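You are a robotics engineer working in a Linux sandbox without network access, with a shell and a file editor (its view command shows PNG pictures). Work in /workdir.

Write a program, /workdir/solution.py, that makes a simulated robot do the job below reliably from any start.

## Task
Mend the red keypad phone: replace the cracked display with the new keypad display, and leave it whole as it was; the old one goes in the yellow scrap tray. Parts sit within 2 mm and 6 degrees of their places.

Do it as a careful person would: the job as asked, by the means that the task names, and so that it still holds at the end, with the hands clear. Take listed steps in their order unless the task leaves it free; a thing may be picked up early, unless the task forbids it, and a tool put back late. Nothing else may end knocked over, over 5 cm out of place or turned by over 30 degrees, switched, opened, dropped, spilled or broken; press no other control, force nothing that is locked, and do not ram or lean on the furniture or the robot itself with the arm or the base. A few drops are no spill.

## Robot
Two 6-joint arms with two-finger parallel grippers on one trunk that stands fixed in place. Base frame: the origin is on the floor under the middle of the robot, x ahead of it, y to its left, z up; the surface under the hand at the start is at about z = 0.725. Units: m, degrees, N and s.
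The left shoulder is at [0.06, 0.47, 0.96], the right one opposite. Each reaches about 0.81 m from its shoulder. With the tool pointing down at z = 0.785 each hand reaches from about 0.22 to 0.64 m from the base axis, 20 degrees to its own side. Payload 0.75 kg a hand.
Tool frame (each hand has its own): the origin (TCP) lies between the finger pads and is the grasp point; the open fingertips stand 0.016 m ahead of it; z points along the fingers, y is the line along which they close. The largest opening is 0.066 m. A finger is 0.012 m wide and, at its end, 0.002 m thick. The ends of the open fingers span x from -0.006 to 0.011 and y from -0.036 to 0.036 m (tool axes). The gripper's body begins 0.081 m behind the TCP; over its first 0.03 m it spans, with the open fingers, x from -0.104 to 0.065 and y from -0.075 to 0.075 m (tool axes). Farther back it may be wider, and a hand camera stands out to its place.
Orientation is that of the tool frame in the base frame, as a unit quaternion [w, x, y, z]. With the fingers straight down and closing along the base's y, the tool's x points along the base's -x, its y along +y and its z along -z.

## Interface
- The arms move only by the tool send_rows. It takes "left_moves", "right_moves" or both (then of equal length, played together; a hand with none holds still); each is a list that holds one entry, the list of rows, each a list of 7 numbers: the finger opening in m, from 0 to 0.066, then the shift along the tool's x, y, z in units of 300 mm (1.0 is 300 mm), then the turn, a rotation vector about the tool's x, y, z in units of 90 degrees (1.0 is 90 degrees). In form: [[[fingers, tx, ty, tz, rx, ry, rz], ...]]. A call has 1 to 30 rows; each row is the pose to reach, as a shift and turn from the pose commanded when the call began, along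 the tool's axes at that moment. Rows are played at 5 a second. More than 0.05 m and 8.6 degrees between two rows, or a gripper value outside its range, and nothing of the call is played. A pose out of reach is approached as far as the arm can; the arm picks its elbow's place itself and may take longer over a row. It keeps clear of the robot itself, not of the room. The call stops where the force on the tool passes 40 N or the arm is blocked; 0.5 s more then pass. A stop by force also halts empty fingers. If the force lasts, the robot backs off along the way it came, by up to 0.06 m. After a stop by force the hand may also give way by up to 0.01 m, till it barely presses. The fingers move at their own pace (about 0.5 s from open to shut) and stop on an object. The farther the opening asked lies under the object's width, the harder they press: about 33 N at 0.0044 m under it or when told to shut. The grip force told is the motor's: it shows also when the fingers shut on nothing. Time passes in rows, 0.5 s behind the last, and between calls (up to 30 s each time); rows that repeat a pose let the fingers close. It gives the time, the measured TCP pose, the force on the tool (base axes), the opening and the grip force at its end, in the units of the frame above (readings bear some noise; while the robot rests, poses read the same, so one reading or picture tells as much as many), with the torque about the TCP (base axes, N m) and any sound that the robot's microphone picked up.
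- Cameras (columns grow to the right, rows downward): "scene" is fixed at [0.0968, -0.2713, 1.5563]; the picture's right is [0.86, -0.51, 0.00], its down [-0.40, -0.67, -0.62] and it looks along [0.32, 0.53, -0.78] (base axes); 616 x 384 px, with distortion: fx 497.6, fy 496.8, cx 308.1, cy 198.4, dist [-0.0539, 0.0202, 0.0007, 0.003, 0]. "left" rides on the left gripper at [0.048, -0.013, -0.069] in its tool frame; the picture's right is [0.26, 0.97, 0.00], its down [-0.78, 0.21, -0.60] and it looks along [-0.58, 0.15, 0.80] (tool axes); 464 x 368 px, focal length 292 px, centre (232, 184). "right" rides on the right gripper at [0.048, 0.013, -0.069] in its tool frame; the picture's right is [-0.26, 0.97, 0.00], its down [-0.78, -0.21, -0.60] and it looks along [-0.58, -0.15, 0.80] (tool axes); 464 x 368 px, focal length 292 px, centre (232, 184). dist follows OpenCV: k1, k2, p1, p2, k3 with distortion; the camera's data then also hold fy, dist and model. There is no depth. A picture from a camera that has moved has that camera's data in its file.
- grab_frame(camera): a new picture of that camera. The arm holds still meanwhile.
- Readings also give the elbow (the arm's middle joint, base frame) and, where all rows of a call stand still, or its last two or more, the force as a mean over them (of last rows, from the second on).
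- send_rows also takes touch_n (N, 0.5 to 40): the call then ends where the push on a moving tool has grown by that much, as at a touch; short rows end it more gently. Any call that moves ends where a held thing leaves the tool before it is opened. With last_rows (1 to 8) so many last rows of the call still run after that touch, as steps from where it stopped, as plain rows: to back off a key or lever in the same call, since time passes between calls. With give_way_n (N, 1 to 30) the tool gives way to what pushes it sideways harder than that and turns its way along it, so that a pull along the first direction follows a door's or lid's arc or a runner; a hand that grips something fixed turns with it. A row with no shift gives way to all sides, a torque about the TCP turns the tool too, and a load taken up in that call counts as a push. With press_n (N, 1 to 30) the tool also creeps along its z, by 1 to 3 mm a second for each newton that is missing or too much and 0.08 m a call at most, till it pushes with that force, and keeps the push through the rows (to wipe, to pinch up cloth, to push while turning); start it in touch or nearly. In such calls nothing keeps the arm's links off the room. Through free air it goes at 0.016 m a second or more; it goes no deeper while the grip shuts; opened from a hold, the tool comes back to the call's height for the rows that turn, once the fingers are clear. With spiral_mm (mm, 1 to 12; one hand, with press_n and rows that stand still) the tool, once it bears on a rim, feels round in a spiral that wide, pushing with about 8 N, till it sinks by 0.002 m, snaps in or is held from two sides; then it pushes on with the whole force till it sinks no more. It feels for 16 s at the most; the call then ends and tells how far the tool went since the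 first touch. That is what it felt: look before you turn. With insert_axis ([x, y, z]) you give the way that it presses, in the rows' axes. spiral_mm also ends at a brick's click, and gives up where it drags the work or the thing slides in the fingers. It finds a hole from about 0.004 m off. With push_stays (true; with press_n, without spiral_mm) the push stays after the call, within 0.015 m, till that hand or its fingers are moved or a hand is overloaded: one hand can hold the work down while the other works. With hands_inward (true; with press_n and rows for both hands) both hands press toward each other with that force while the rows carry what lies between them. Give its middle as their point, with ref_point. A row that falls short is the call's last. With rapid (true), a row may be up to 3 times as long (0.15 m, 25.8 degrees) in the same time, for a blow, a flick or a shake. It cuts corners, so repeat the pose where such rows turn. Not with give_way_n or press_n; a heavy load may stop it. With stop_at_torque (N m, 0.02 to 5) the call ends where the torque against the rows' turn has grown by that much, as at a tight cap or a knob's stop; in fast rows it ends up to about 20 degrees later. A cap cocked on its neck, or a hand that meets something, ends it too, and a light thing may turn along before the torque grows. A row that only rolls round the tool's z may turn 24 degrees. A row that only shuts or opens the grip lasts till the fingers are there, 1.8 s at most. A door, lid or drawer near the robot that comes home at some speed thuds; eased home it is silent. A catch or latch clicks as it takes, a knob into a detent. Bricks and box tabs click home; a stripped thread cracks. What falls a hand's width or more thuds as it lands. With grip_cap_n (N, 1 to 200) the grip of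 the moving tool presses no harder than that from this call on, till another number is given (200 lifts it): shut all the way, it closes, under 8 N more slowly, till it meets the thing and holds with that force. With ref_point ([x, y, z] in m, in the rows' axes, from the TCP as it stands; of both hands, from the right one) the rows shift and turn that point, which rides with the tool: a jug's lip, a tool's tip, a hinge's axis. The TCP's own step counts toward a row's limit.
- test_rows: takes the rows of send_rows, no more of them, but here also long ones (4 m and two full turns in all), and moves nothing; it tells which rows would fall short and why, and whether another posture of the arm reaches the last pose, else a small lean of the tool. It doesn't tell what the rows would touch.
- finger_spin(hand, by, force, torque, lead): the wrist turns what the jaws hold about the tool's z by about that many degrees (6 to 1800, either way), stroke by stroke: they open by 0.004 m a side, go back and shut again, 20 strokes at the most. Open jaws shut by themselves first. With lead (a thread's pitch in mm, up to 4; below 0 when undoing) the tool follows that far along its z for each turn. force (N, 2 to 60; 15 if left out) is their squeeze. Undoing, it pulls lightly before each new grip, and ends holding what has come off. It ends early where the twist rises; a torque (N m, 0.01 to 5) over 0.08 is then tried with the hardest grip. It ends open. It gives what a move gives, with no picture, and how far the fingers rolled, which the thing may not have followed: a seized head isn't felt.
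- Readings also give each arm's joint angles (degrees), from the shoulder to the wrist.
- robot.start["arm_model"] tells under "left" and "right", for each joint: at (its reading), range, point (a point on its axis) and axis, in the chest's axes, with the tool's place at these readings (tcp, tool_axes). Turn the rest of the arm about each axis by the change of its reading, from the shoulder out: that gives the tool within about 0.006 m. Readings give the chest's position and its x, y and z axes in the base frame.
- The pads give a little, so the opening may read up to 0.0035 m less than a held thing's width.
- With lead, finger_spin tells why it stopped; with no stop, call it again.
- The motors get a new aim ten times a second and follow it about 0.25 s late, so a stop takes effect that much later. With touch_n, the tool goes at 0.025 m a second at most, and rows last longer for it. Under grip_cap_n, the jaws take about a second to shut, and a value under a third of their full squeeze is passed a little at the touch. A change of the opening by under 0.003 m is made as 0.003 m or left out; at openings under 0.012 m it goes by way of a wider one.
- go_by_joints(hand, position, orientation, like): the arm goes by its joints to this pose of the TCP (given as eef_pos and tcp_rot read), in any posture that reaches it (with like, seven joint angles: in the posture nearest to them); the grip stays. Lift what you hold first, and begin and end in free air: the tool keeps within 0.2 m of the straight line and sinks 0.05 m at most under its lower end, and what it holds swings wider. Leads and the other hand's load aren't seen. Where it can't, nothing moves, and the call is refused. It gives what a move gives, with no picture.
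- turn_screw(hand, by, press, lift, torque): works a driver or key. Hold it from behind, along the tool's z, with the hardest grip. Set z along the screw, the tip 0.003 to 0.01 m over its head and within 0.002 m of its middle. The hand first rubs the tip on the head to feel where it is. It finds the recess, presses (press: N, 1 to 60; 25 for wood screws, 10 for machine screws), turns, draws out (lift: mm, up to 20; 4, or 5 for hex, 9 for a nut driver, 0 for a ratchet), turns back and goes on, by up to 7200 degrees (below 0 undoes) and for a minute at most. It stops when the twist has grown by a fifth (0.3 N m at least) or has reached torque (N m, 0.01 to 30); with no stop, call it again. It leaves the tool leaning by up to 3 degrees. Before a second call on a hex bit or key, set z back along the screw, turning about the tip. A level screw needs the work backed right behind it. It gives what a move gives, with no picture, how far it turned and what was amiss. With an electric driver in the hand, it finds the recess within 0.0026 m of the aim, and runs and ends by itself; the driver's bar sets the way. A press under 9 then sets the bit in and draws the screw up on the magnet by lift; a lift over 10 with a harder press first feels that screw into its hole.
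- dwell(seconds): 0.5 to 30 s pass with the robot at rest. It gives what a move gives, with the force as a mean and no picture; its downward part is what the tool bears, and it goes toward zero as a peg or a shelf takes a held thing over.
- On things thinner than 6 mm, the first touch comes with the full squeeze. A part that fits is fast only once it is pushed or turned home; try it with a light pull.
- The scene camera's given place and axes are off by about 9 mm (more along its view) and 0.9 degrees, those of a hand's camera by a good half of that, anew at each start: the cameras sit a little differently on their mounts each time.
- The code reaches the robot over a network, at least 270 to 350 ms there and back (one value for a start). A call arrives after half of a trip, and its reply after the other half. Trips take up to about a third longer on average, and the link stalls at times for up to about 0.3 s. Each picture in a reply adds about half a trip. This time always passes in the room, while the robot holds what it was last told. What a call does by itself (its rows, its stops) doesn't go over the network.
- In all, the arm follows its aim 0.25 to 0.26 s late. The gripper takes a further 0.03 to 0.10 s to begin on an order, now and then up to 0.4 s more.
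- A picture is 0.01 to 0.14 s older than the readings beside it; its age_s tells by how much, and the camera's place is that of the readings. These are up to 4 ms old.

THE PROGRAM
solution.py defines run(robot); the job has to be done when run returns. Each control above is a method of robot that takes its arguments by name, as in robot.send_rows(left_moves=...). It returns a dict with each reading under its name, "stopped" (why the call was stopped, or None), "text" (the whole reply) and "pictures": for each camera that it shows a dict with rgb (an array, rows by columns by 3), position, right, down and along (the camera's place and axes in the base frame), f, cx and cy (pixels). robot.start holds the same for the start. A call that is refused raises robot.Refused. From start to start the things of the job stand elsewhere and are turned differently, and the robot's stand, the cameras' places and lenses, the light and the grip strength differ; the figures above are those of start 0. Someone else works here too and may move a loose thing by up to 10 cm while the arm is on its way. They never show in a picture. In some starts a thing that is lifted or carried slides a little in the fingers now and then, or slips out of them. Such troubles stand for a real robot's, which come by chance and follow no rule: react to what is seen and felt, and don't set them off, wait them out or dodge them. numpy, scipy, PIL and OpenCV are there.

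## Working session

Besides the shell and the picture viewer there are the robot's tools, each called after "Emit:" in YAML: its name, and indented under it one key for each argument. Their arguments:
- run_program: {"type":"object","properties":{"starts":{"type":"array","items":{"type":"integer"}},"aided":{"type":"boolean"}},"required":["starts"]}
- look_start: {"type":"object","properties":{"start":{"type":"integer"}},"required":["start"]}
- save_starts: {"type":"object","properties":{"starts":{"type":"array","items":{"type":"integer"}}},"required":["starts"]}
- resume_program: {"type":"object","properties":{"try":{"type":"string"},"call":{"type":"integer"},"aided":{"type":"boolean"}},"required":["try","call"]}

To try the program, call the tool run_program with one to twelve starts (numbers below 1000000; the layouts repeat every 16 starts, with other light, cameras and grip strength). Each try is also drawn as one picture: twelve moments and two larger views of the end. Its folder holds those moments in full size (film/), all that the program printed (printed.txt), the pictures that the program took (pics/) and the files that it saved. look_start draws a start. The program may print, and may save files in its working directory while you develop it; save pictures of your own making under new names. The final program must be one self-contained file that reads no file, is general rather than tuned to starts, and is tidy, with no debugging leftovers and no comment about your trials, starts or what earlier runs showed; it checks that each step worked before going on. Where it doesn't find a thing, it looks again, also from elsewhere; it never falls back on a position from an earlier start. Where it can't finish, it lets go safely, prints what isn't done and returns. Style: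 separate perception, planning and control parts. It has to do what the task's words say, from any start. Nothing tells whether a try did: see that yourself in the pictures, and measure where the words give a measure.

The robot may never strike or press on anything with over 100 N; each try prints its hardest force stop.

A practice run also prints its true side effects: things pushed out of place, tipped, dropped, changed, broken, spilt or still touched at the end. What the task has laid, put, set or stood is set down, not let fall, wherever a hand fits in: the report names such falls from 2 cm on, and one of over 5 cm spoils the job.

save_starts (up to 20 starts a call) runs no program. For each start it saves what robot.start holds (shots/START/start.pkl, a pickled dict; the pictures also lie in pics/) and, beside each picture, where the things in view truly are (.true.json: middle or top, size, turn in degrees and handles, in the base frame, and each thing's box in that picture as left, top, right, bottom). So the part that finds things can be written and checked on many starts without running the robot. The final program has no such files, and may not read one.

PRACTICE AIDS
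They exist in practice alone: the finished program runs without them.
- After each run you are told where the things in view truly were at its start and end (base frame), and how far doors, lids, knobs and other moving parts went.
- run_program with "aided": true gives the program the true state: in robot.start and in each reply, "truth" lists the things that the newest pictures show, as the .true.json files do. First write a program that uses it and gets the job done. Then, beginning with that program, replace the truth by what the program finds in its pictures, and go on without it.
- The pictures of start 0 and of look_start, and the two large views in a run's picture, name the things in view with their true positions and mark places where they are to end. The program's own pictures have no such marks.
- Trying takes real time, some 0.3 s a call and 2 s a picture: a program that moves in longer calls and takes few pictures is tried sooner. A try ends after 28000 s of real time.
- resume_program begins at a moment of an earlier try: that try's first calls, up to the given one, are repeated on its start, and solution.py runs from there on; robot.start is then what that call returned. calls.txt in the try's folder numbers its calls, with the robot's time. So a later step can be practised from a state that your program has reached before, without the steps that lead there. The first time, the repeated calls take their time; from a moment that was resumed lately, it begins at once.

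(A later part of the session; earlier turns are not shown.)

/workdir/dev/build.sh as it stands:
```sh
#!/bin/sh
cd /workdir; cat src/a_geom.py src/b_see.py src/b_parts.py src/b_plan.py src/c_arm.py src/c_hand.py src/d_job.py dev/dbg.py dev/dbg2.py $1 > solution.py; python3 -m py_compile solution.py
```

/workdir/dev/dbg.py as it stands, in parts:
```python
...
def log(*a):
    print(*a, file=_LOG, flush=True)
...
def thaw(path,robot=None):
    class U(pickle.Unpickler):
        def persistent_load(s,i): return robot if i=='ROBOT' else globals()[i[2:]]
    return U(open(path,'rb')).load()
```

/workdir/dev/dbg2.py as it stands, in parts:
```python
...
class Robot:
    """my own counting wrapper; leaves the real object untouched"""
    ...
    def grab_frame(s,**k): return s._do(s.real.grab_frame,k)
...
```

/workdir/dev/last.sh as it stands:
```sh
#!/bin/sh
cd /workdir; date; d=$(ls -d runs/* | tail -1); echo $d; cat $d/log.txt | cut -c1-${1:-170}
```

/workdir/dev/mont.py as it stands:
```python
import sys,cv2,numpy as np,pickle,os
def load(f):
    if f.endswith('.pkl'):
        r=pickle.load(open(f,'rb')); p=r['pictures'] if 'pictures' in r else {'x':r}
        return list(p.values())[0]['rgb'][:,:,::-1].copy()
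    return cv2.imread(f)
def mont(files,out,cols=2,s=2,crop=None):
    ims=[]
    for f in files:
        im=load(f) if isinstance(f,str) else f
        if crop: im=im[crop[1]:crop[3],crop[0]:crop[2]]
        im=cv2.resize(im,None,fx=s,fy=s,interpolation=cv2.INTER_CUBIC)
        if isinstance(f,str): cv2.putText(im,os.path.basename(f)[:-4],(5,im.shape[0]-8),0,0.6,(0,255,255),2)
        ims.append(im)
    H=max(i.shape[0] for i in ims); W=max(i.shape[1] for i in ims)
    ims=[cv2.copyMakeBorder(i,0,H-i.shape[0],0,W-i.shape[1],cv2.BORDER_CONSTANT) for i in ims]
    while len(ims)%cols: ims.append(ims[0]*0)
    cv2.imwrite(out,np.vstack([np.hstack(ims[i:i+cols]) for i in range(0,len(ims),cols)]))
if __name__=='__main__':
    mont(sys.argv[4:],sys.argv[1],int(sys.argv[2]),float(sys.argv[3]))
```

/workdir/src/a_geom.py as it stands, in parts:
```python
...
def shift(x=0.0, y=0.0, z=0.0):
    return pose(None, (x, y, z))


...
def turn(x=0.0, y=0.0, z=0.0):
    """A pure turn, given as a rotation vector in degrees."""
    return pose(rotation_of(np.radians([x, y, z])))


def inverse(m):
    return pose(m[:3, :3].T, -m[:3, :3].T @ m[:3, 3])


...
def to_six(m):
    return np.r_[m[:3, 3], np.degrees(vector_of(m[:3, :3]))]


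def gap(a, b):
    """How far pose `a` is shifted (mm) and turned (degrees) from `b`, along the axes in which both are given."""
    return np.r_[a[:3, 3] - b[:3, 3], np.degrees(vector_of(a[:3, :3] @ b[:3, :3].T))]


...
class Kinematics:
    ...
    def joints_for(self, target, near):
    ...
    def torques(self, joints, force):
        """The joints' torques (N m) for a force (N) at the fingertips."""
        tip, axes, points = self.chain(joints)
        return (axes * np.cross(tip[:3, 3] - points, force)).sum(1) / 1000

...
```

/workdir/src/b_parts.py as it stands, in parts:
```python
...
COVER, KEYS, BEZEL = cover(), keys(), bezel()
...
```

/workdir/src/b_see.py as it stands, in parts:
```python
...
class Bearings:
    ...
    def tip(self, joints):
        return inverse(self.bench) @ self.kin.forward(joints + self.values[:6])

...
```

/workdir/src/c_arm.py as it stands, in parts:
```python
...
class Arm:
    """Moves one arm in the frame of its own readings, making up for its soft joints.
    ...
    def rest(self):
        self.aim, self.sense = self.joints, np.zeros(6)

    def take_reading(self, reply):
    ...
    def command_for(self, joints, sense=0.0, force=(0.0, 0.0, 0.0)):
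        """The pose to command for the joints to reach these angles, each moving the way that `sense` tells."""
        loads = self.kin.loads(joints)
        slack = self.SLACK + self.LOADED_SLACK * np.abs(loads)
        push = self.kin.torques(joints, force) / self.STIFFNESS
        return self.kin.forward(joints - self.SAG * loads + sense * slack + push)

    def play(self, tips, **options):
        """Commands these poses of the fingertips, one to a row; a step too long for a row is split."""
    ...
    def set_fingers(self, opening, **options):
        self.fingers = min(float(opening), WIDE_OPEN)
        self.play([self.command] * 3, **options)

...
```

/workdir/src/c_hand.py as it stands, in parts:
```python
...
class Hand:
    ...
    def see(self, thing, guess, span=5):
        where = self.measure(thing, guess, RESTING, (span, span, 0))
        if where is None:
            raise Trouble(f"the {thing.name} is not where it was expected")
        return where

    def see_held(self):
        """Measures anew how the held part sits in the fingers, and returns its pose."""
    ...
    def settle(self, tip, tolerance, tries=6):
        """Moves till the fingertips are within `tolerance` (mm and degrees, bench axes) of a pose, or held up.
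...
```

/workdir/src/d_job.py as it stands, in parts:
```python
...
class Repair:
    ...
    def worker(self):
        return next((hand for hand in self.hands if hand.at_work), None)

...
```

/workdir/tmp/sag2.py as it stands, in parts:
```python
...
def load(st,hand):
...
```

```bash
cd /workdir && cat > dev/e40.py <<'EOF'
def run(robot):
    robot=Robot(robot)
    a=Arm(robot,'left'); a.fingers=0
    t0=a.tip.copy(); q0=a.joints.copy(); a.command=a.command_for(q0)
    log('start',a.force,a.opening,q0)
    up=a.kin.joints_for(shift(z=1)@t0,q0)
    log('dq per mm up',up-q0,'dq per N',a.kin.torques(q0,(0,0,1))/a.STIFFNESS)
    for k in range(12):
        F=2.0*(k+1)
        c=a.command_for(q0,np.sign(a.kin.torques(q0,(0,0,1)).round(2)),(0,0,F))
        a.play([c]*3)
        log(k,F,'cmd',gap(c,t0)[:3],gap(a.tip,t0),a.force,a.reply['left_moment'],a.opening)
        if a.tip[2,3]-t0[2,3]>6: break
    r=robot.grab_frame(camera='scene')
    for t in r.get('truth',[]): log(t['name'],t['centre'],t.get('yaw'),t.get('tilt'))
EOF
dev/build.sh dev/e40.py
```

```text
(no output)
```

Emit:
resume_program:
  try: "036_start13"
  call: 58
  aided: true

```text
start 13: the program crashed; ended at 109 s after 9 calls; force stops 0; side effects: kp front is still touched; picture: runs/038_start13/film.png
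truly, at the start (base frame, m): new keypad display middle [0.417, -0.125, 0.738], turned -90.0 degrees; grey keypad middle [0.392, -0.03, 0.763], turned -90.0 degrees; keypad phone body middle [0.42, -0.03, 0.753], turned -90.0 degrees; red front cover middle [0.42, -0.03, 0.76], turned -90.0 degrees; cracked display middle [0.441, -0.03, 0.758], turned -90.0 degrees; scrap top [0.331, -0.156, 0.733], turned -179.0 degrees; phone vice middle [0.42, -0.03, 0.742], turned -90.0 degrees; green repair mat middle [0.42, -0.03, 0.73], turned -90.0 degrees; charger switch middle [0.575, -0.35, 0.747], turned to -12.0 degrees (shut -12.0, open 12.0); battery charger middle [0.62, -0.32, 0.737], turned -90.0 degrees; yellow scrap tray middle [0.331, -0.156, 0.74], turned -179.0 degrees; red screwdriver middle [0.62, -0.187, 0.732], turned -86.0 degrees; spare battery middle [0.6, 0.065, 0.727], turned -84.0 degrees; spare battery middle [0.612, -0.02, 0.727], turned -93.0 degrees; spare battery middle [0.624, -0.105, 0.727], turned -88.0 degrees; battery charger cord middle [0.779, -0.312, 0.734]
truly, at the end (base frame, m): new keypad display middle [0.417, -0.125, 0.738], turned -90.0 degrees; grey keypad middle [0.399, -0.034, 0.772], turned -90.0 degrees; keypad phone body middle [0.426, -0.034, 0.763], turned -90.0 degrees; steel display bezel middle [0.448, -0.034, 0.771], turned -90.0 degrees; red front cover middle [0.426, -0.034, 0.77], turned -90.0 degrees; cracked display middle [0.448, -0.034, 0.769], turned -90.0 degrees; scrap top [0.331, -0.156, 0.733], turned -179.0 degrees; phone vice middle [0.427, -0.034, 0.752], turned -90.0 degrees; green repair mat middle [0.42, -0.03, 0.73], turned -90.0 degrees; yellow scrap tray middle [0.331, -0.156, 0.74], turned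 -179.0 degrees; spare battery middle [0.612, -0.02, 0.727], turned -93.0 degrees; spare battery middle [0.6, 0.065, 0.727], turned -84.0 degrees; spare battery middle [0.624, -0.105, 0.727], turned -88.0 degrees; yellow cleaning sponge middle [0.715, 0.015, 0.733]; charger switch middle [0.575, -0.35, 0.747], turned to -12.0 degrees (shut -12.0, open 12.0); battery charger middle [0.62, -0.32, 0.737], turned -90.0 degrees
truly, parts that move: charger switch turns from -12 (shut) to 12 (open) degrees: -12 at the start, -12 to -12 on the way, -12 at the end
Traceback (most recent call last):
  File "solution.py", line 1488, in run
    for t in r.get('truth',[]): log(t['name'],t['centre'],t.get('yaw'),t.get('tilt'))
                                              ~^^^^^^^^^^
KeyError: 'centre'
```

```bash
cd /workdir && dev/last.sh | head -30
```

```text
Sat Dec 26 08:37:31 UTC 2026
runs/038_start13
start [ 1.5 -2.9  0.3] 47.300000000000004 [  64.3    59.     52.84  -32.58   58.33 -103.31]
dq per mm up [ 0.   -0.1   0.01  0.03  0.08 -0.06] dq per N [ 0.   -0.15 -0.11 -0.16 -0.01  0.  ]
0 2.0 cmd [  7.88 -12.92  36.83] [-0.23  0.55  0.07  0.08  0.14  0.14] [ -0.6   1.6 -10.2] [-0.19, -0.11, -0.08] 47.300000000000004
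1 4.0 cmd [  9.51 -14.46  42.02] [-0.33  0.65  0.17  0.08  0.14  0.14] [ -0.3  -0.4 -10.1] [-0.05, 0.13, -0.01] 47.300000000000004
2 6.0 cmd [ 11.11 -15.96  47.25] [-0.33  0.73  0.17  0.11  0.14  0.03] [  0.1   1.8 -12.8] [-0.06, 0.16, -0.04] 47.300000000000004
3 8.0 cmd [ 12.69 -17.43  52.49] [-0.1   1.4   0.5   0.3   0.02  0.2 ] [ -1.3   3.  -13.4] [-0.03, 0.14, 0.0] 47.300000000000004
4 10.0 cmd [ 14.25 -18.85  57.77] [ 2.    0.96  1.89  0.21 -0.48  0.06] [  1.   -2.4 -14.4] [0.07, 0.15, 0.0] 47.300000000000004
5 12.0 cmd [ 15.79 -20.24  63.07] [ 2.52  0.54  2.61  0.07 -0.59  0.13] [ -0.9   1.9 -15.3] [0.07, 0.15, 0.03] 47.300000000000004
6 14.0 cmd [ 17.3  -21.58  68.39] [ 4.34 -1.04  5.33  0.04 -1.16 -0.23] [ -0.7   1.8 -15.1] [-0.04, 0.18, 0.03] 47.300000000000004
7 16.0 cmd [ 18.78 -22.88  73.75] [ 6.22 -3.5  10.2  -0.36 -1.52 -0.11] [ -1.2   1.3 -16.5] [0.01, 0.14, -0.02] 47.300000000000004
new keypad display [0.417, -0.125, 0.738] -90.0 0
grey keypad [0.399, -0.034, 0.772] -90.0 2
keypad phone body [0.426, -0.034, 0.763] -90.0 2
steel display bezel [0.448, -0.034, 0.77] -90.0 2
red front cover [0.426, -0.034, 0.77] -90.0 2
cracked display [0.448, -0.034, 0.769] -90.0 2
```

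```bash
cd /workdir && cat > dev/e40.py <<'EOF'
def run(robot):
    robot=Robot(robot)
    J,_,_,_=thaw('/workdir/runs/036_start13/s4.state',robot)
    h=J.worker(); a=h.arm; a.take_reading(robot.start); a.fingers=0
    a.command=a.command_for(a.joints); a.rest()
    d=pickle.load(open('/workdir/runs/036_start13/v016.pkl','rb'))
    log('tip then',to_six(d['tip']@turn(x=180)),'now',to_six(h.tip()@turn(x=180)))
    h.see_held()
EOF
dev/build.sh dev/e40.py
```

```text
(no output)
```

Emit:
resume_program:
  try: "036_start13"
  call: 58
  aided: true

```text
start 13: the program ran to its end; ended at 98 s after 1 calls; force stops 0; side effects: kp front is still touched; picture: runs/039_start13/film.png
truly, at the start (base frame, m): new keypad display middle [0.417, -0.125, 0.738], turned -90.0 degrees; grey keypad middle [0.392, -0.03, 0.763], turned -90.0 degrees; keypad phone body middle [0.42, -0.03, 0.753], turned -90.0 degrees; red front cover middle [0.42, -0.03, 0.76], turned -90.0 degrees; cracked display middle [0.441, -0.03, 0.758], turned -90.0 degrees; scrap top [0.331, -0.156, 0.733], turned -179.0 degrees; phone vice middle [0.42, -0.03, 0.742], turned -90.0 degrees; green repair mat middle [0.42, -0.03, 0.73], turned -90.0 degrees; charger switch middle [0.575, -0.35, 0.747], turned to -12.0 degrees (shut -12.0, open 12.0); battery charger middle [0.62, -0.32, 0.737], turned -90.0 degrees; yellow scrap tray middle [0.331, -0.156, 0.74], turned -179.0 degrees; red screwdriver middle [0.62, -0.187, 0.732], turned -86.0 degrees; spare battery middle [0.6, 0.065, 0.727], turned -84.0 degrees; spare battery middle [0.612, -0.02, 0.727], turned -93.0 degrees; spare battery middle [0.624, -0.105, 0.727], turned -88.0 degrees; battery charger cord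 middle [0.779, -0.312, 0.734]
truly, at the end (base frame, m): new keypad display middle [0.417, -0.125, 0.738], turned -90.0 degrees; grey keypad middle [0.392, -0.03, 0.763], turned -90.0 degrees; keypad phone body middle [0.42, -0.03, 0.753], turned -90.0 degrees; steel display bezel middle [0.441, -0.03, 0.76], turned -90.0 degrees; red front cover middle [0.42, -0.03, 0.76], turned -90.0 degrees; cracked display middle [0.441, -0.03, 0.758], turned -90.0 degrees; scrap top [0.331, -0.156, 0.733], turned -179.0 degrees; phone vice middle [0.42, -0.03, 0.742], turned -90.0 degrees; green repair mat middle [0.42, -0.03, 0.73], turned -90.0 degrees; yellow scrap tray middle [0.331, -0.156, 0.74], turned -179.0 degrees; spare battery middle [0.612, -0.02, 0.727], turned -93.0 degrees; spare battery middle [0.6, 0.065, 0.727], turned -84.0 degrees; spare battery middle [0.624, -0.105, 0.727], turned -88.0 degrees; yellow cleaning sponge middle [0.715, 0.015, 0.733]; charger switch middle [0.575, -0.35, 0.747], turned to -12.0 degrees (shut -12.0, open 12.0); battery charger middle [0.62, -0.32, 0.737], turned -90.0 degrees
truly, parts that move: charger switch turns from -12 (shut) to 12 (open) degrees: -12 at the start, -12 to -12 on the way, -12 at the end
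```

```bash
cd /workdir && dev/last.sh | head -30; grep -h -A6 "before" runs/03[46]_start{0,2,9,10}/log.txt 2>/dev/null | grep -E "before|op 4[67]" | grep -B1 "op 4[67]" | cut -c1-120 | head -40
```

```text
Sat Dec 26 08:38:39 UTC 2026
runs/039_start13
tip then [ -1.26   1.5   31.36   0.08 -26.84   0.17] now [ -0.7    0.36  31.86  -0.04 -26.98   0.05]
    v001 cover off [-0.33  0.21 -0.02 -0.67 -0.23  0.1 ] 0.99 211 / 1.00 89 dpred [-0.09 -0.03  0.09]
        grasp [ -0.44   0.06   4.98   0.54 -26.82  -0.22] op 47.3 F [ 1.5 -2.9  0.3]
        before [ 0.07  0.14  2.95 -0.11 -8.99 -0.06]
        grasp [ 0.17  0.04  3.1  -0.28 -9.07 -0.01] op 47.2 F [ 0.3 -0.3 -0.6]
--
        before [-0.81  0.86  2.95  0.47 -9.19 -0.02]
        grasp [-0.91  0.05  2.83  0.43 -9.41  0.07] op 47.2 F [ 1.2 -0.1 -0.5]
        before [-0.55  1.25  3.14  0.42 -9.1   0.01]
        grasp [-0.57  0.08  3.57  0.43 -8.97  0.08] op 47.4 F [ 0.5 -1.1  0.2]
--
        before [ 0.82  0.61  3.32  0.25 -9.28 -0.25]
        grasp [ 1.39  0.05  3.4   0.27 -9.43 -0.14] op 47.4 F [ 2.  -2.2 -0.7]
--
        before [-0.49  0.97  3.43  0.29 -9.14 -0.06]
        grasp [ 1.02  0.02  3.74  0.04 -9.26 -0.04] op 47.4 F [ 1.  -1.6 -1.8]
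        before [  0.02  -0.5    5.     0.31 -29.77  -0.07]
        grasp [ -0.61   0.07   6.12   0.41 -29.12   0.21] op 47.3 F [-2.5  4.4  0.9]
--
        before [  0.42  -0.84   4.78   0.56 -33.    -0.43]
        grasp [  1.4    0.02   4.57   0.48 -32.43  -0.23] op 47.3 F [ 1.2 -3.3 -1.1]
--
        before [ -1.98  -0.21   5.38   1.18 -32.98  -0.23]
        grasp [ -0.9    0.05   6.2    1.08 -33.49  -0.2 ] op 47.3 F [ 1.2 -2.6 -0.2]
        before [ -0.66  -0.26   3.83  -0.01 -12.41   0.07]
        grasp [ -0.72  -0.08   3.88  -0.03 -12.29   0.15] op 47.4 F [-0.7  1.5 -0.3]
--
        before [  0.39   0.51   3.59   0.13 -12.42   0.11]
        grasp [ -1.04  -0.09   3.33   0.27 -12.16   0.18] op 47.4 F [ 1.4 -1.3 -1.6]
```

```bash
cd /workdir && for s in 2 9 10; do echo start $s; grep -E "^PARK" runs/036_start$s/log.txt | head -3; python3 - <<EOF
import re
L=open('runs/036_start$s/calls.txt').read().splitlines()
print(' | '.join(l.replace(' s ',' ').replace('send_rows','R').replace('grab_frame','G').replace('go_by_joints','J') for l in L[10:45]))
EOF
sed -n '/take_off cover/,/heard: pop/p' runs/036_start$s/log.txt | cut -c1-60 | awk '{print $1}' | tr '\n' ' '; echo; done
```

```text
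start 2
PARK cover left 9 [  0. 143.] cost 5.7 left spare [73, 186, 73, 69] clear [49, 51, 49, 52]
PARK keypad with the key board left 9 [ 0. 73.] cost 2.9 left spare [90, 135, 90, 84] clear [20, 49, 20, 24]
PARK bezel left 9 [  0. 203.] cost 8.1 left spare [61, 230, 61, 55] clear [73, 49, 73, 78]
11 18.3 G | 12 20.4 R | 13 20.7 G | 14 23.1 R | 15 23.4 G | 16 25.8 R | 17 27.2 R | 18 29.4 R | 19 29.8 G | 20 31.4 R | 21 34.2 R | 22 34.5 G | 23 37.1 R | 24 38.7 R | 25 40.5 R | 26 42.1 R | 27 43.3 R | 28 44.9 R | 29 47.0 R | 30 47.3 G | 31 49.5 R | 32 52.5 R | 33 52.8 G | 34 54.8 R | 35 55.1 G | 36 57.3 R | 37 57.6 G | 38 60.0 R | 39 61.4 R | 40 63.6 R | 41 63.9 G | 42 65.6 R | 43 67.6 R | 44 67.9 G | 45 70.5 R
STEP PARK travel v005 settle v006 settle v007 before TEXT 
start 9
PARK cover left 33 [  0. 143.] cost 29.4 left spare [29, 141, 29, 26] clear [120, 124, 120, 121]
PARK keypad with the key board right 15 [-50. -77.] cost 9.1 right spare [58, 133, 58, 52] clear [106, 81, 106, 110]
PARK bezel right 24 [ 60. -77.] cost 17.9 right spare [45, 77, 45, 38] clear [155, 188, 155, 157]
11 20.0 J | 12 21.6 R | 13 21.9 G | 14 22.4 G | 15 25.9 R | 16 26.2 G | 17 28.2 R | 18 28.5 G | 19 30.5 R | 20 32.3 R | 21 34.2 R | 22 36.0 R | 23 37.8 R | 24 39.6 R | 25 41.4 R | 26 43.2 R | 27 43.5 G | 28 45.5 R | 29 47.3 R | 30 47.6 G | 31 50.0 R | 32 51.4 R | 33 53.7 R | 34 55.3 R | 35 56.9 R | 36 57.2 G | 37 58.8 R | 38 61.6 R | 39 61.9 G | 40 64.5 R | 41 66.1 R | 42 67.9 R | 43 69.5 R | 44 70.7 R | 45 72.3 R
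STEP USE travel mount bench PARK travel v007 settle v008 settle settle settle settle settle settle settle settle v009 settle settle v010 before TEXT 
start 10
PARK cover left 12 [  0. 143.] cost 5.8 left spare [65, 140, 65, 59] clear [182, 187, 182, 185]
PARK keypad with the key board left 9 [ 0. 73.] cost 2.9 left spare [80, 99, 80, 72] clear [156, 187, 156, 160]
PARK bezel left 15 [  0. 203.] cost 9.5 left spare [56, 178, 56, 47] clear [203, 180, 203, 207]
11 17.5 G | 12 19.6 R | 13 19.9 G | 14 22.1 R | 15 24.0 R | 16 25.8 R | 17 26.1 G | 18 28.9 R | 19 30.3 R | 20 32.5 R | 21 32.9 G | 22 34.5 R | 23 35.9 R | 24 38.8 R | 25 39.1 G | 26 41.7 R | 27 43.4 R | 28 45.0 R | 29 46.2 R | 30 47.9 R | 31 49.9 R | 32 50.2 G | 33 52.6 R | 34 55.6 R | 35 55.9 G | 36 58.0 R | 37 58.3 G | 38 60.3 R | 39 62.2 R | 40 64.0 R | 41 65.9 R | 42 67.7 R | 43 69.5 R | 44 71.5 R | 45 73.3 R
STEP PARK travel v005 settle v006 settle settle settle v007 before TEXT 
```

```bash
cd /workdir && cat > dev/e40.py <<'EOF'
def run(robot):
    robot=Robot(robot)
    a=Arm(robot,'left'); a.fingers=0
    t0=a.tip.copy(); q0=a.joints.copy(); a.command=a.command_for(q0)
    log('start',a.force,a.opening,q0)
    s=np.sign(a.kin.torques(q0,(0,0,1)).round(2))
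    for k,F in [(.5,0),(1,0)]+[(1,1.5*i) for i in range(1,14)]:
        c=a.command_for(q0,k*s,(0,0,F))
        a.play([c]*3)
        log(k,F,'cmd',gap(c,t0)[:3],gap(a.tip,t0),a.force,a.reply['left_moment'],a.opening)
        if a.tip[2,3]-t0[2,3]>5: break
EOF
dev/build.sh dev/e40.py
```

```text
(no output)
```

Emit:
resume_program:
  try: "036_start10"
  call: 19
  aided: true

```text
start 10: the program ran to its end; ended at 36 s after 4 calls; force stops 0; side effects: kp front is still touched; picture: runs/040_start10/film.png
truly, at the start (base frame, m): new keypad display middle [0.518, 0.025, 0.738], turned -90.0 degrees; grey keypad middle [0.493, 0.12, 0.763], turned -90.0 degrees; keypad phone body middle [0.52, 0.12, 0.753], turned -90.0 degrees; steel display bezel middle [0.542, 0.12, 0.76], turned -90.0 degrees; red front cover middle [0.52, 0.12, 0.76], turned -90.0 degrees; cracked display middle [0.542, 0.12, 0.758], turned -90.0 degrees; scrap top [0.52, -0.06, 0.733], turned -90.0 degrees; yellow scrap tray middle [0.52, -0.06, 0.74], turned -90.0 degrees; phone vice middle [0.52, 0.12, 0.742], turned -90.0 degrees; green repair mat middle [0.52, 0.12, 0.73], turned -90.0 degrees; spare battery middle [0.7, 0.215, 0.727], turned -84.0 degrees
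truly, at the end (base frame, m): new keypad display middle [0.518, 0.025, 0.738], turned -90.0 degrees; grey keypad middle [0.493, 0.12, 0.763], turned -90.0 degrees; keypad phone body middle [0.52, 0.12, 0.753], turned -90.0 degrees; steel display bezel middle [0.542, 0.12, 0.76], turned -90.0 degrees; red front cover middle [0.524, 0.117, 0.766], turned -90.0 degrees; cracked display middle [0.542, 0.12, 0.758], turned -90.0 degrees; scrap top [0.52, -0.06, 0.733], turned -90.0 degrees; phone vice middle [0.52, 0.12, 0.742], turned -90.0 degrees; green repair mat middle [0.52, 0.12, 0.73], turned -90.0 degrees; yellow scrap tray middle [0.52, -0.06, 0.74], turned -90.0 degrees; spare battery middle [0.712, 0.13, 0.727], turned -93.0 degrees; spare battery middle [0.7, 0.215, 0.727], turned -84.0 degrees; spare battery middle [0.724, 0.045, 0.727], turned -88.0 degrees; red screwdriver middle [0.72, -0.037, 0.732], turned -86.0 degrees; yellow cleaning sponge middle [0.815, 0.165, 0.733]; battery charger middle [0.72, -0.17, 0.737], turned -90.0 degrees
truly, parts that move: charger switch turns from -12 (shut) to 12 (open) degrees: -12 at the start, -12 to -12 on the way, -12 at the end
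```

```bash
cd /workdir && dev/last.sh | head -30
```

```text
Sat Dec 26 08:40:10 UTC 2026
runs/040_start10
start [ 0.7  0.3 -0.5] 47.4 [  40.48   50.89   65.39   -9.82   54.53 -137.38]
      TEXT ['heard: pop']
0.5 0 cmd [ 8.4  -6.69 22.45] [ 0.67 -0.26  2.29  0.1   0.11  0.13] [-2.9  3.6 -0.7] [-0.02, -0.02, -0.02] 47.4
1 0 cmd [10.7  -8.35 28.17] [ 0.9  -0.56  2.5   0.1  -0.    0.13] [-1.1  0.9 -0.5] [0.07, 0.11, 0.06] 47.4
1 1.5 cmd [12.07 -9.25 31.29] [ 0.9 -0.7  2.8  0.   0.   0. ] [-4.6  3.7 -0.9] [0.0, 0.04, 0.04] 47.4
1 3.0 cmd [ 13.42 -10.15  34.43] [ 4.15 -2.27  6.07 -0.24 -0.58 -0.03] [ 0.   1.2 -1.1] [0.02, 0.04, 0.0] 47.4
```

```bash
cd /workdir && ls runs/039_start13/ runs/039_start13/film runs/038_start13/film; python3 dev/mont.py tmp/m.png 2 0.9 runs/039_start13/v001.jpg runs/036_start13/v007.jpg
```

```text
runs/038_start13/film:
00_95s.png
01_95s.png
02_101s.png
03_101s.png
04_101s.png
05_107s.png
06_107s.png
07_109s.png
08_109s.png
09_109s.png
10_109s.png
11_109s.png

runs/039_start13/:
calls.txt
film
film.png
log.txt
pics
printed.txt
solution.py
v001.jpg
v001.pkl

runs/039_start13/film:
00_95s.png
01_95s.png
02_95s.png
03_95s.png
04_95s.png
05_95s.png
06_98s.png
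07_98s.png
08_98s.png
09_98s.png
10_98s.png
11_98s.png
```

View /workdir/tmp/m.png

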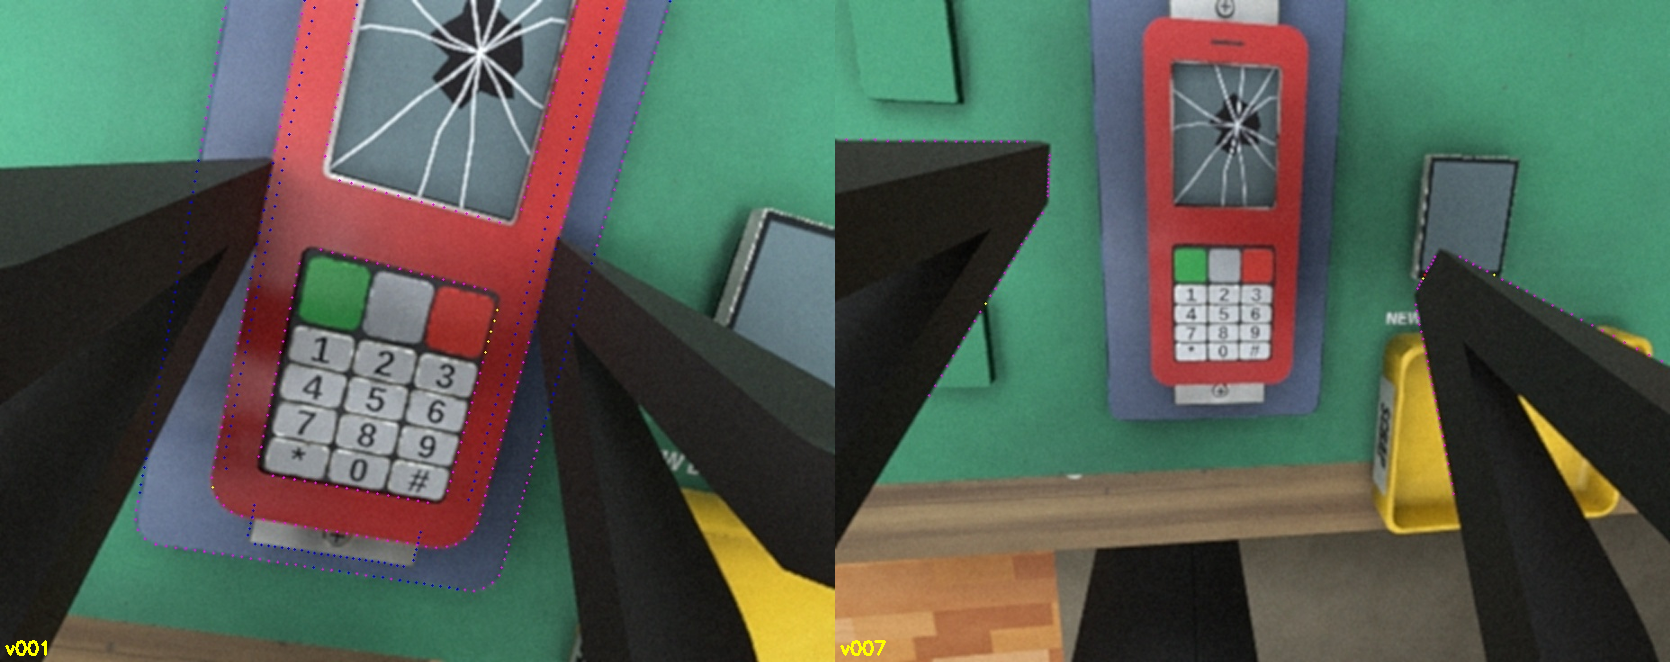

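```bash
cd /workdir && cat > dev/e40.py <<'EOF'
def run(robot):
    robot=Robot(robot)
    J,_,_,_=thaw('/workdir/runs/036_start13/s4.state',robot)
    h=J.worker(); a=h.arm; a.take_reading(robot.start); a.fingers=0
    a.command=a.command_for(a.joints); a.rest()
    where=h.see_held(); tip=h.tip()
    h.held=None; a.set_fingers(57)
    h.settle(shift(z=2.5)@tip,(3,2,.7,2,2,2),10)
    where=h.see(COVER,where)
    h.held,h.grasp=COVER,inverse(h.tip())@where
    for f in (5,25): a.set_fingers(0,grip_cap_n=f)
    h.see_held()
    t0=a.tip.copy(); q0=a.joints.copy()
    s=np.sign(a.kin.torques(q0,(0,0,1)).round(2))
    for k,F in [(.25,0),(.5,0),(.75,0),(1,0)]+[(1,1.5*i) for i in range(1,8)]:
        c=a.command_for(q0,k*s,(0,0,F))
        a.play([c]*3)
        log(k,F,'cmd',gap(c,t0)[:3],gap(a.tip,t0),a.force,a.reply['left_moment'],a.opening)
        if a.tip[2,3]-t0[2,3]>5: break
EOF
dev/build.sh dev/e40.py
```

```text
(no output)
```

Emit:
resume_program:
  try: "036_start13"
  call: 58
  aided: true

```text
start 13: the program ran to its end; ended at 124 s after 19 calls; force stops 0; side effects: kp front is still touched; picture: runs/041_start13/film.png
truly, at the start (base frame, m): new keypad display middle [0.417, -0.125, 0.738], turned -90.0 degrees; grey keypad middle [0.392, -0.03, 0.763], turned -90.0 degrees; keypad phone body middle [0.42, -0.03, 0.753], turned -90.0 degrees; red front cover middle [0.42, -0.03, 0.76], turned -90.0 degrees; cracked display middle [0.441, -0.03, 0.758], turned -90.0 degrees; scrap top [0.331, -0.156, 0.733], turned -179.0 degrees; phone vice middle [0.42, -0.03, 0.742], turned -90.0 degrees; green repair mat middle [0.42, -0.03, 0.73], turned -90.0 degrees; charger switch middle [0.575, -0.35, 0.747], turned to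 -12.0 degrees (shut -12.0, open 12.0); battery charger middle [0.62, -0.32, 0.737], turned -90.0 degrees; yellow scrap tray middle [0.331, -0.156, 0.74], turned -179.0 degrees; red screwdriver middle [0.62, -0.187, 0.732], turned -86.0 degrees; spare battery middle [0.6, 0.065, 0.727], turned -84.0 degrees; spare battery middle [0.612, -0.02, 0.727], turned -93.0 degrees; spare battery middle [0.624, -0.105, 0.727], turned -88.0 degrees; battery charger cord middle [0.779, -0.312, 0.734]
truly, at the end (base frame, m): new keypad display middle [0.417, -0.125, 0.738], turned -90.0 degrees; grey keypad middle [0.395, -0.03, 0.766], turned -90.0 degrees; keypad phone body middle [0.422, -0.03, 0.756], turned -90.0 degrees; steel display bezel middle [0.444, -0.03, 0.762], turned -90.0 degrees; red front cover middle [0.422, -0.03, 0.762], turned -90.0 degrees; cracked display middle [0.444, -0.03, 0.76], turned -90.0 degrees; scrap top [0.331, -0.156, 0.733], turned -179.0 degrees; phone vice middle [0.422, -0.03, 0.744], turned -90.0 degrees; green repair mat middle [0.42, -0.03, 0.73], turned -90.0 degrees; yellow scrap tray middle [0.331, -0.156, 0.74], turned -179.0 degrees; spare battery middle [0.612, -0.02, 0.727], turned -93.0 degrees; spare battery middle [0.6, 0.065, 0.727], turned -84.0 degrees; spare battery middle [0.624, -0.105, 0.727], turned -88.0 degrees; yellow cleaning sponge middle [0.715, 0.015, 0.733]; charger switch middle [0.575, -0.35, 0.747], turned to -12.0 degrees (shut -12.0, open 12.0); battery charger middle [0.62, -0.32, 0.737], turned -90.0 degrees
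truly, parts that move: charger switch turns from -12 (shut) to 12 (open) degrees: -12 at the start, -12 to -12 on the way, -12 at the end
```

```bash
cd /workdir && dev/last.sh | head -40
```

```text
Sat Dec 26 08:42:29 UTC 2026
runs/041_start13
    v001 cover off [-0.33  0.21 -0.02 -0.67 -0.23  0.1 ] 0.99 211 / 1.00 89 dpred [-0.09 -0.03  0.09]
        grasp [ -0.44   0.06   4.98   0.54 -26.82  -0.22] op 47.3 F [ 1.5 -2.9  0.3]
        settle [-1.21  0.01 -0.81  0.12  0.01  0.02]
        settle [-1.33 -0.47 -0.3  -0.14  0.14  0.08]
    v002 cover off [-0.34  0.27  0.07 -0.65 -0.19  0.12] 1.00 233 / 1.00 119 dpred [-0.13 -0.12  0.1 ]
    v003 cover off [-0.39  0.22  0.02 -0.55 -0.21  0.15] 1.00 213 / 1.00 98 dpred [ 0.13 -0.06 -0.17]
        grasp [ -1.19   0.05   6.75   0.61 -26.72  -0.35] op 47.3 F [ 0.9 -1.8 -0.2]
0.25 0 cmd [ 4.28 -7.8  22.13] [-0.02  0.22  0.08 -0.03  0.11  0.11] [ 1.3  2.  -2.3] [-0.13, -0.13, -0.26] 47.300000000000004
0.5 0 cmd [ 4.92 -8.97 25.29] [-0.02  0.12  0.08 -0.03  0.11  0.11] [-1.3  2.4 -2.8] [-0.12, 0.07, -0.11] 47.300000000000004
0.75 0 cmd [  5.56 -10.12  28.45] [-0.02  0.12 -0.02 -0.03  0.11  0.11] [-1.7  2.9 -2.9] [0.02, 0.02, -0.15] 47.300000000000004
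1 0 cmd [  6.18 -11.26  31.62] [-0.02  0.22 -0.02 -0.03  0.11  0.11] [ 0.4 -0.4 -4.1] [0.02, 0.07, -0.02] 47.300000000000004
1 1.5 cmd [  7.42 -12.44  35.49] [-0.6   0.71 -0.19  0.14  0.46  0.4 ] [-1.9  3.9 -6.6] [-0.05, 0.09, -0.03] 47.300000000000004
1 3.0 cmd [  8.64 -13.6   39.37] [-0.5   0.61 -0.19  0.14  0.46  0.4 ] [-3.2  7.4 -7.9] [-0.12, 0.1, -0.08] 47.300000000000004
1 4.5 cmd [  9.85 -14.74  43.26] [-0.17  0.51  0.54  0.14  0.32  0.39] [-1.1  4.3 -8.5] [0.04, 0.11, 0.05] 47.300000000000004
1 6.0 cmd [ 11.05 -15.85  47.18] [0.78 0.29 1.48 0.16 0.1  0.28] [-2.2  3.9 -9.1] [0.03, 0.14, -0.03] 47.300000000000004
1 7.5 cmd [ 12.24 -16.94  51.1 ] [ 1.31  0.1   1.81  0.3  -0.04  0.2 ] [ -0.7   0.8 -10.2] [0.01, 0.14, -0.04] 47.300000000000004
1 9.0 cmd [ 13.41 -18.01  55.05] [ 2.41  0.38  2.7   0.32 -0.51  0.08] [ -0.8   2.4 -12.9] [0.08, 0.16, -0.04] 47.300000000000004
1 10.5 cmd [ 14.57 -19.06  59.  ] [ 2.61  0.17  3.    0.18 -0.51  0.16] [ -0.1   0.8 -13.8] [0.08, 0.1, 0.05] 47.300000000000004
```

```bash
cd /workdir && cat > dev/e40.py <<'EOF'
def run(robot):
    robot=Robot(robot)
    a=Arm(robot,'left'); a.fingers=0
    t0=a.tip.copy(); q0=a.joints.copy(); a.command=a.command_for(q0)
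    log('start',a.force,a.opening,q0)
    s=np.sign(a.kin.torques(q0,(0,0,1)).round(2))
    for k,F in [(0,0)]+[(.125*i,0) for i in range(1,9)]+[(1,1.*i) for i in range(1,12)]:
        c=a.command_for(q0,k*s,(0,0,F))
        a.play([c]*3)
        log(k,F,'cmd',gap(c,t0)[:3],gap(a.tip,t0),a.force,a.reply['left_moment'],a.opening)
        if a.tip[2,3]-t0[2,3]>5 or 'pop' in a.reply['text']: break
EOF
dev/build.sh dev/e40.py
```

```text
(no output)
```

Emit:
resume_program:
  try: "036_start10"
  call: 19
  aided: true

```text
start 10: the program ran to its end; ended at 35 s after 3 calls; force stops 0; side effects: kp front is still touched; picture: runs/042_start10/film.png
truly, at the start (base frame, m): new keypad display middle [0.518, 0.025, 0.738], turned -90.0 degrees; grey keypad middle [0.493, 0.12, 0.763], turned -90.0 degrees; keypad phone body middle [0.52, 0.12, 0.753], turned -90.0 degrees; steel display bezel middle [0.542, 0.12, 0.76], turned -90.0 degrees; red front cover middle [0.52, 0.12, 0.76], turned -90.0 degrees; cracked display middle [0.542, 0.12, 0.758], turned -90.0 degrees; scrap top [0.52, -0.06, 0.733], turned -90.0 degrees; yellow scrap tray middle [0.52, -0.06, 0.74], turned -90.0 degrees; phone vice middle [0.52, 0.12, 0.742], turned -90.0 degrees; green repair mat middle [0.52, 0.12, 0.73], turned -90.0 degrees; spare battery middle [0.7, 0.215, 0.727], turned -84.0 degrees
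truly, at the end (base frame, m): new keypad display middle [0.518, 0.025, 0.738], turned -90.0 degrees; grey keypad middle [0.493, 0.12, 0.763], turned -90.0 degrees; keypad phone body middle [0.52, 0.12, 0.753], turned -90.0 degrees; steel display bezel middle [0.542, 0.12, 0.76], turned -90.0 degrees; red front cover middle [0.52, 0.12, 0.761], turned -90.0 degrees; cracked display middle [0.542, 0.12, 0.758], turned -90.0 degrees; scrap top [0.52, -0.06, 0.733], turned -90.0 degrees; phone vice middle [0.52, 0.12, 0.742], turned -90.0 degrees; green repair mat middle [0.52, 0.12, 0.73], turned -90.0 degrees; yellow scrap tray middle [0.52, -0.06, 0.74], turned -90.0 degrees; spare battery middle [0.712, 0.13, 0.727], turned -93.0 degrees; spare battery middle [0.7, 0.215, 0.727], turned -84.0 degrees; spare battery middle [0.724, 0.045, 0.727], turned -88.0 degrees; red screwdriver middle [0.72, -0.037, 0.732], turned -86.0 degrees; yellow cleaning sponge middle [0.815, 0.165, 0.733]; battery charger middle [0.72, -0.17, 0.737], turned -90.0 degrees
```

```bash
cd /workdir && dev/last.sh | head -40
```

```text
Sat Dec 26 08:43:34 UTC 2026
runs/042_start10
start [ 0.7  0.3 -0.5] 47.4 [  40.48   50.89   65.39   -9.82   54.53 -137.38]
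0 0 cmd [ 6.06 -4.99 16.78] [0. 0. 0. 0. 0. 0.] [0.7 0.4 0.6] [-0.02, 0.05, 0.0] 47.4
0.125 0 cmd [ 6.65 -5.42 18.19] [-0.03  0.    0.09  0.    0.11  0.  ] [-2.1  2.3 -0.2] [-0.12, -0.03, -0.07] 47.4
      TEXT ['heard: pop']
0.25 0 cmd [ 7.24 -5.84 19.61] [ 0.47 -0.06  1.69  0.1   0.11  0.13] [-2.6  2.3  0. ] [0.0, -0.03, -0.01] 47.4
```

```bash
cd /workdir && for d in runs/03[2-6]_start*; do echo "== $d"; sed -n '/take_off cover/,/take_off keypad/p' $d/log.txt 2>/dev/null | grep -E "^PARK|before|pop|rise|TROUBLE|grasp" | head -6 | cut -c1-130; done
```

```text
== runs/032_start0
PARK cover left 9 [  0. 143.] cost 5.8 left spare [199, 293, 199, 194] clear [37, 33, 37, 40]
        before [-0.18 -0.68  3.28 -0.16 -9.11 -0.19]
      TEXT ['heard: pop']
        grasp [-0.04  0.01  3.21 -0.32 -9.13 -0.01] op 47.2 F [-1.2 -0.1 -0.8]
        grasp [-0.03 -0.    3.37  0.03 -9.23  0.05] op 47.2 F [ 0.2 -0.3 -0.2]
== runs/032_start13
PARK cover right 9 [  30. -157.] cost 12.4 right spare [60, 150, 60, 56] clear [94, 125, 94, 97]
        before [-0.08  0.66  4.06  0.39 -8.94 -0.29]
      TEXT ['heard: pop']
        grasp [ 0.87  0.07  4.28  0.41 -9.09 -0.36] op 47.3 F [-0.4 -0.1 -0.5]
        grasp [ 0.88  0.06  4.47  0.11 -9.01 -0.37] op 47.3 F [ 0.2  1.4 -1.3]
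== runs/032_start2
PARK cover left 9 [  0. 143.] cost 5.8 left spare [73, 185, 73, 69] clear [48, 51, 48, 51]
        before [ 0.22 -0.82  3.75  0.05 -9.36  0.13]
      TEXT ['heard: pop']
        grasp [ 0.18  0.03  3.58  0.22 -9.11  0.24] op 47.4 F [ 1.  -3.1 -2.2]
        grasp [ 0.16  0.01  3.72  0.35 -9.16  0.24] op 47.4 F [ 0.9 -0.1 -1.1]
== runs/032_start9
PARK cover left 30 [  0. 143.] cost 32.1 left spare [23, 135, 23, 19] clear [122, 126, 122, 124]
        before [ -0.19   0.78   5.42   0.43 -29.89   0.29]
      TEXT ['heard: pop']
        grasp [ -0.46   0.04   6.07   0.27 -29.34   0.24] op 47.3 F [-0.4 -0.6 -1.7]
        grasp [ -0.45   0.08   6.64   1.2  -34.29   0.21] op 47.3 F [ 2.  -2.9 -1.1]
== runs/033_start10
== runs/033_start13
== runs/033_start3
== runs/033_start9
== runs/034_start0
PARK cover left 9 [  0. 143.] cost 5.8 left spare [199, 292, 199, 194] clear [37, 34, 37, 40]
        before [ 0.07  0.14  2.95 -0.11 -8.99 -0.06]
      TEXT ['heard: pop']
        rise [ 0.97 -1.73  0.99 -0.34 -0.22 -0.15]
        grasp [ 0.17  0.04  3.1  -0.28 -9.07 -0.01] op 47.2 F [ 0.3 -0.3 -0.6]
        rise [ 0.27 -0.72 -0.72  0.01  0.   -0.12]
== runs/034_start13
PARK cover right 9 [  30. -157.] cost 12.4 right spare [60, 148, 60, 55] clear [95, 127, 95, 98]
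        before [-0.35 -0.43  3.58  0.14 -8.99 -0.2 ]
      TEXT ['heard: pop']
        rise [-0.55 -0.66 -0.9  -0.13  0.09 -0.06]
        grasp [ 0.07  0.1   3.94  0.04 -9.18 -0.1 ] op 47.3 F [-1.1 -1.8  0.3]
        rise [ 0.85  0.93 -1.82  0.11 -0.12 -0.01]
== runs/034_start2
PARK cover left 9 [  0. 143.] cost 5.8 left spare [73, 186, 73, 69] clear [48, 51, 48, 51]
        before [-0.55  1.25  3.14  0.42 -9.1   0.01]
      TEXT ['heard: pop']
        rise [ 0.91 -0.81  1.92  0.03 -0.03 -0.08]
        grasp [-0.57  0.08  3.57  0.43 -8.97  0.08] op 47.4 F [ 0.5 -1.1  0.2]
        rise [-0.32  0.28 -0.89  0.23  0.11  0.03]
== runs/034_start9
PARK cover left 30 [  0. 143.] cost 31.6 left spare [24, 135, 24, 20] clear [122, 125, 122, 123]
        before [  0.02  -0.5    5.     0.31 -29.77  -0.07]
      TEXT ['heard: pop']
        rise [ 1.05 -0.26  1.45  0.09 -0.02  0.21]
        grasp [ -0.61   0.07   6.12   0.41 -29.12   0.21] op 47.3 F [-2.5  4.4  0.9]
        rise [ 0.46 -2.68  0.42 -0.23 -0.01 -0.39]
== runs/035_start9
== runs/036_start10
PARK cover left 12 [  0. 143.] cost 5.8 left spare [65, 140, 65, 59] clear [182, 187, 182, 185]
        before [ -0.66  -0.26   3.83  -0.01 -12.41   0.07]
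      TEXT ['heard: pop']
        rise [ 0.38 -0.02 -2.02  0.12  0.12 -0.11]
        grasp [ -0.72  -0.08   3.88  -0.03 -12.29   0.15] op 47.4 F [-0.7  1.5 -0.3]
        rise [-0.65 -0.32 -3.29 -0.01  0.23  0.11]
== runs/036_start13
PARK cover left 27 [  0. 143.] cost 18.7 left spare [36, 161, 36, 33] clear [60, 54, 60, 61]
TROUBLE the fingers do not get round the cover
        rise [-0.81  1.55 -5.54  0.46  0.34 -0.06]
        rise [ 0.84  1.36 -1.37  0.25 -0.09  0.34]
PARK cover left 27 [  0. 143.] cost 17.3 left spare [40, 162, 39, 36] clear [62, 61, 61, 62]
        before [ -0.99   1.24   4.32   0.57 -26.7   -0.07]
== runs/036_start2
PARK cover left 9 [  0. 143.] cost 5.7 left spare [73, 186, 73, 69] clear [49, 51, 49, 52]
        before [ 0.82  0.61  3.32  0.25 -9.28 -0.25]
      TEXT ['heard: pop']
        rise [ 0.12 -1.54 -0.75 -0.32 -0.02 -0.11]
        grasp [ 1.39  0.05  3.4   0.27 -9.43 -0.14] op 47.4 F [ 2.  -2.2 -0.7]
        rise [ 0.83 -0.27 -1.45 -0.01 -0.12  0.12]
== runs/036_start9
PARK cover left 33 [  0. 143.] cost 29.4 left spare [29, 141, 29, 26] clear [120, 124, 120, 121]
        before [  0.42  -0.84   4.78   0.56 -33.    -0.43]
      TEXT ['heard: pop']
        rise [ 0.67  0.52 -3.87  0.08  0.02  0.18]
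        rise [-0.56  1.21 -3.46  0.3   0.35  0.25]
        rise [ 0.66 -0.4  -1.67  0.01  0.02  0.04]
```

```bash
cd /workdir && python3 -c "
from PIL import Image
for f in ['runs/041_start13/film/11_124s.png','runs/038_start13/film.png']:
    try: print(f, Image.open(f).size)
    except Exception as e: print(e)
"; ls runs/041_start13/film runs/041_start13/pics | head -30; cat dev/off.py
```

```text
runs/041_start13/film/11_124s.png (640, 400)
runs/038_start13/film.png (1280, 1000)
runs/041_start13/film:
00_95s.png
01_95s.png
02_101s.png
03_101s.png
04_107s.png
05_107s.png
06_113s.png
07_113s.png
08_121s.png
09_121s.png
10_124s.png
11_124s.png

runs/041_start13/pics:
076_left.json
076_left.png
081_left.json
081_left.png
085_left.json
085_left.png
import os,sys,glob
os.chdir('/workdir/tmp')
for f in ('../src/a_geom.py','../src/b_see.py','../src/b_parts.py','../dev/dbg.py'): exec(open(f).read())
os.chdir('/workdir')
def getv(f):
    d=pickle.load(open(glob.glob(f)[0],'rb')); v=View(list(d['pictures'].values())[0]); v.d=d; v.rgb=list(d['pictures'].values())[0]['rgb']
    v.M=d['mount']@inverse(d['tip']); v.name=os.path.basename(glob.glob(f)[0]); return v
def rect(v,z,x0,x1,y0,y1,s=8,M=None,d=10,gain=1):
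    M=v.M if M is None else M
    xs=np.arange(x1,x0,-1/s); ys=np.arange(y1,y0,-1/s)
    X,Y=np.meshgrid(xs,ys,indexing='ij'); uv=v.project(apply(M,np.stack([X,Y,X*0+z],-1)))
    im=cv2.remap(v.rgb[:,:,::-1],uv[...,0].astype(np.float32),uv[...,1].astype(np.float32),cv2.INTER_CUBIC)
    im=np.clip(im*float(gain),0,255).astype(np.uint8)
    for x in range(int(np.ceil(x0/d))*d,int(x1)+1,d):
        r=int(round((x1-x)*s)); cv2.line(im,(0,r),(10,r),(255,255,0),1); cv2.putText(im,str(x),(12,r+4),0,0.4,(255,255,0),1)
        for y in range(int(np.ceil(y0/d))*d,int(y1)+1,d): cv2.circle(im,(int(round((y1-y)*s)),r),1,(255,0,255),-1)
    for y in range(int(np.ceil(y0/d))*d,int(y1)+1,d):
        u=int(round((y1-y)*s)); cv2.line(im,(u,0),(u,10),(255,255,0),1); cv2.putText(im,str(y),(u-10,22),0,0.4,(255,255,0),1)
    return im
def tile(ims,cols,out='tmp/m.png'):
    H=max(i.shape[0] for i in ims); W=max(i.shape[1] for i in ims)
    ims=[cv2.copyMakeBorder(i,0,H-i.shape[0],0,W-i.shape[1],cv2.BORDER_CONSTANT) for i in ims]
    while len(ims)%cols: ims.append(ims[0]*0)
    cv2.imwrite(out,np.vstack([np.hstack(ims[i:i+cols]) for i in range(0,len(ims),cols)]))
import re
KEY={'cover':'COVER','keypad':'KEYS','bezel':'BEZEL','cracked':'OLD_DISPLAY','new':'NEW_DISPLAY','scrap':'TRAY'}
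def logged(run,which):
    """(view, kind, pose in W) for the logged fits of a thing"""
    for l in open(run+'/log.txt'):
        m=re.match(r'\s+(v\d+) (\w+).*? (off|at) \[(.*?)\] ([\d.]+)',l)
        if not m or m.group(2)!=which: continue
        th=globals()[KEY[which]]; W=to_pose(np.array(m.group(4).split(),float))
        if m.group(3)=='off': W=th.seat@W
        v=getv(run+'/'+m.group(1)+'.pkl'); v.hide_fingers(v.d['mount'],v.d['opening'])
        yield v,('held' if v.d['held'] else 'rest')+'-'+m.group(3),W
```

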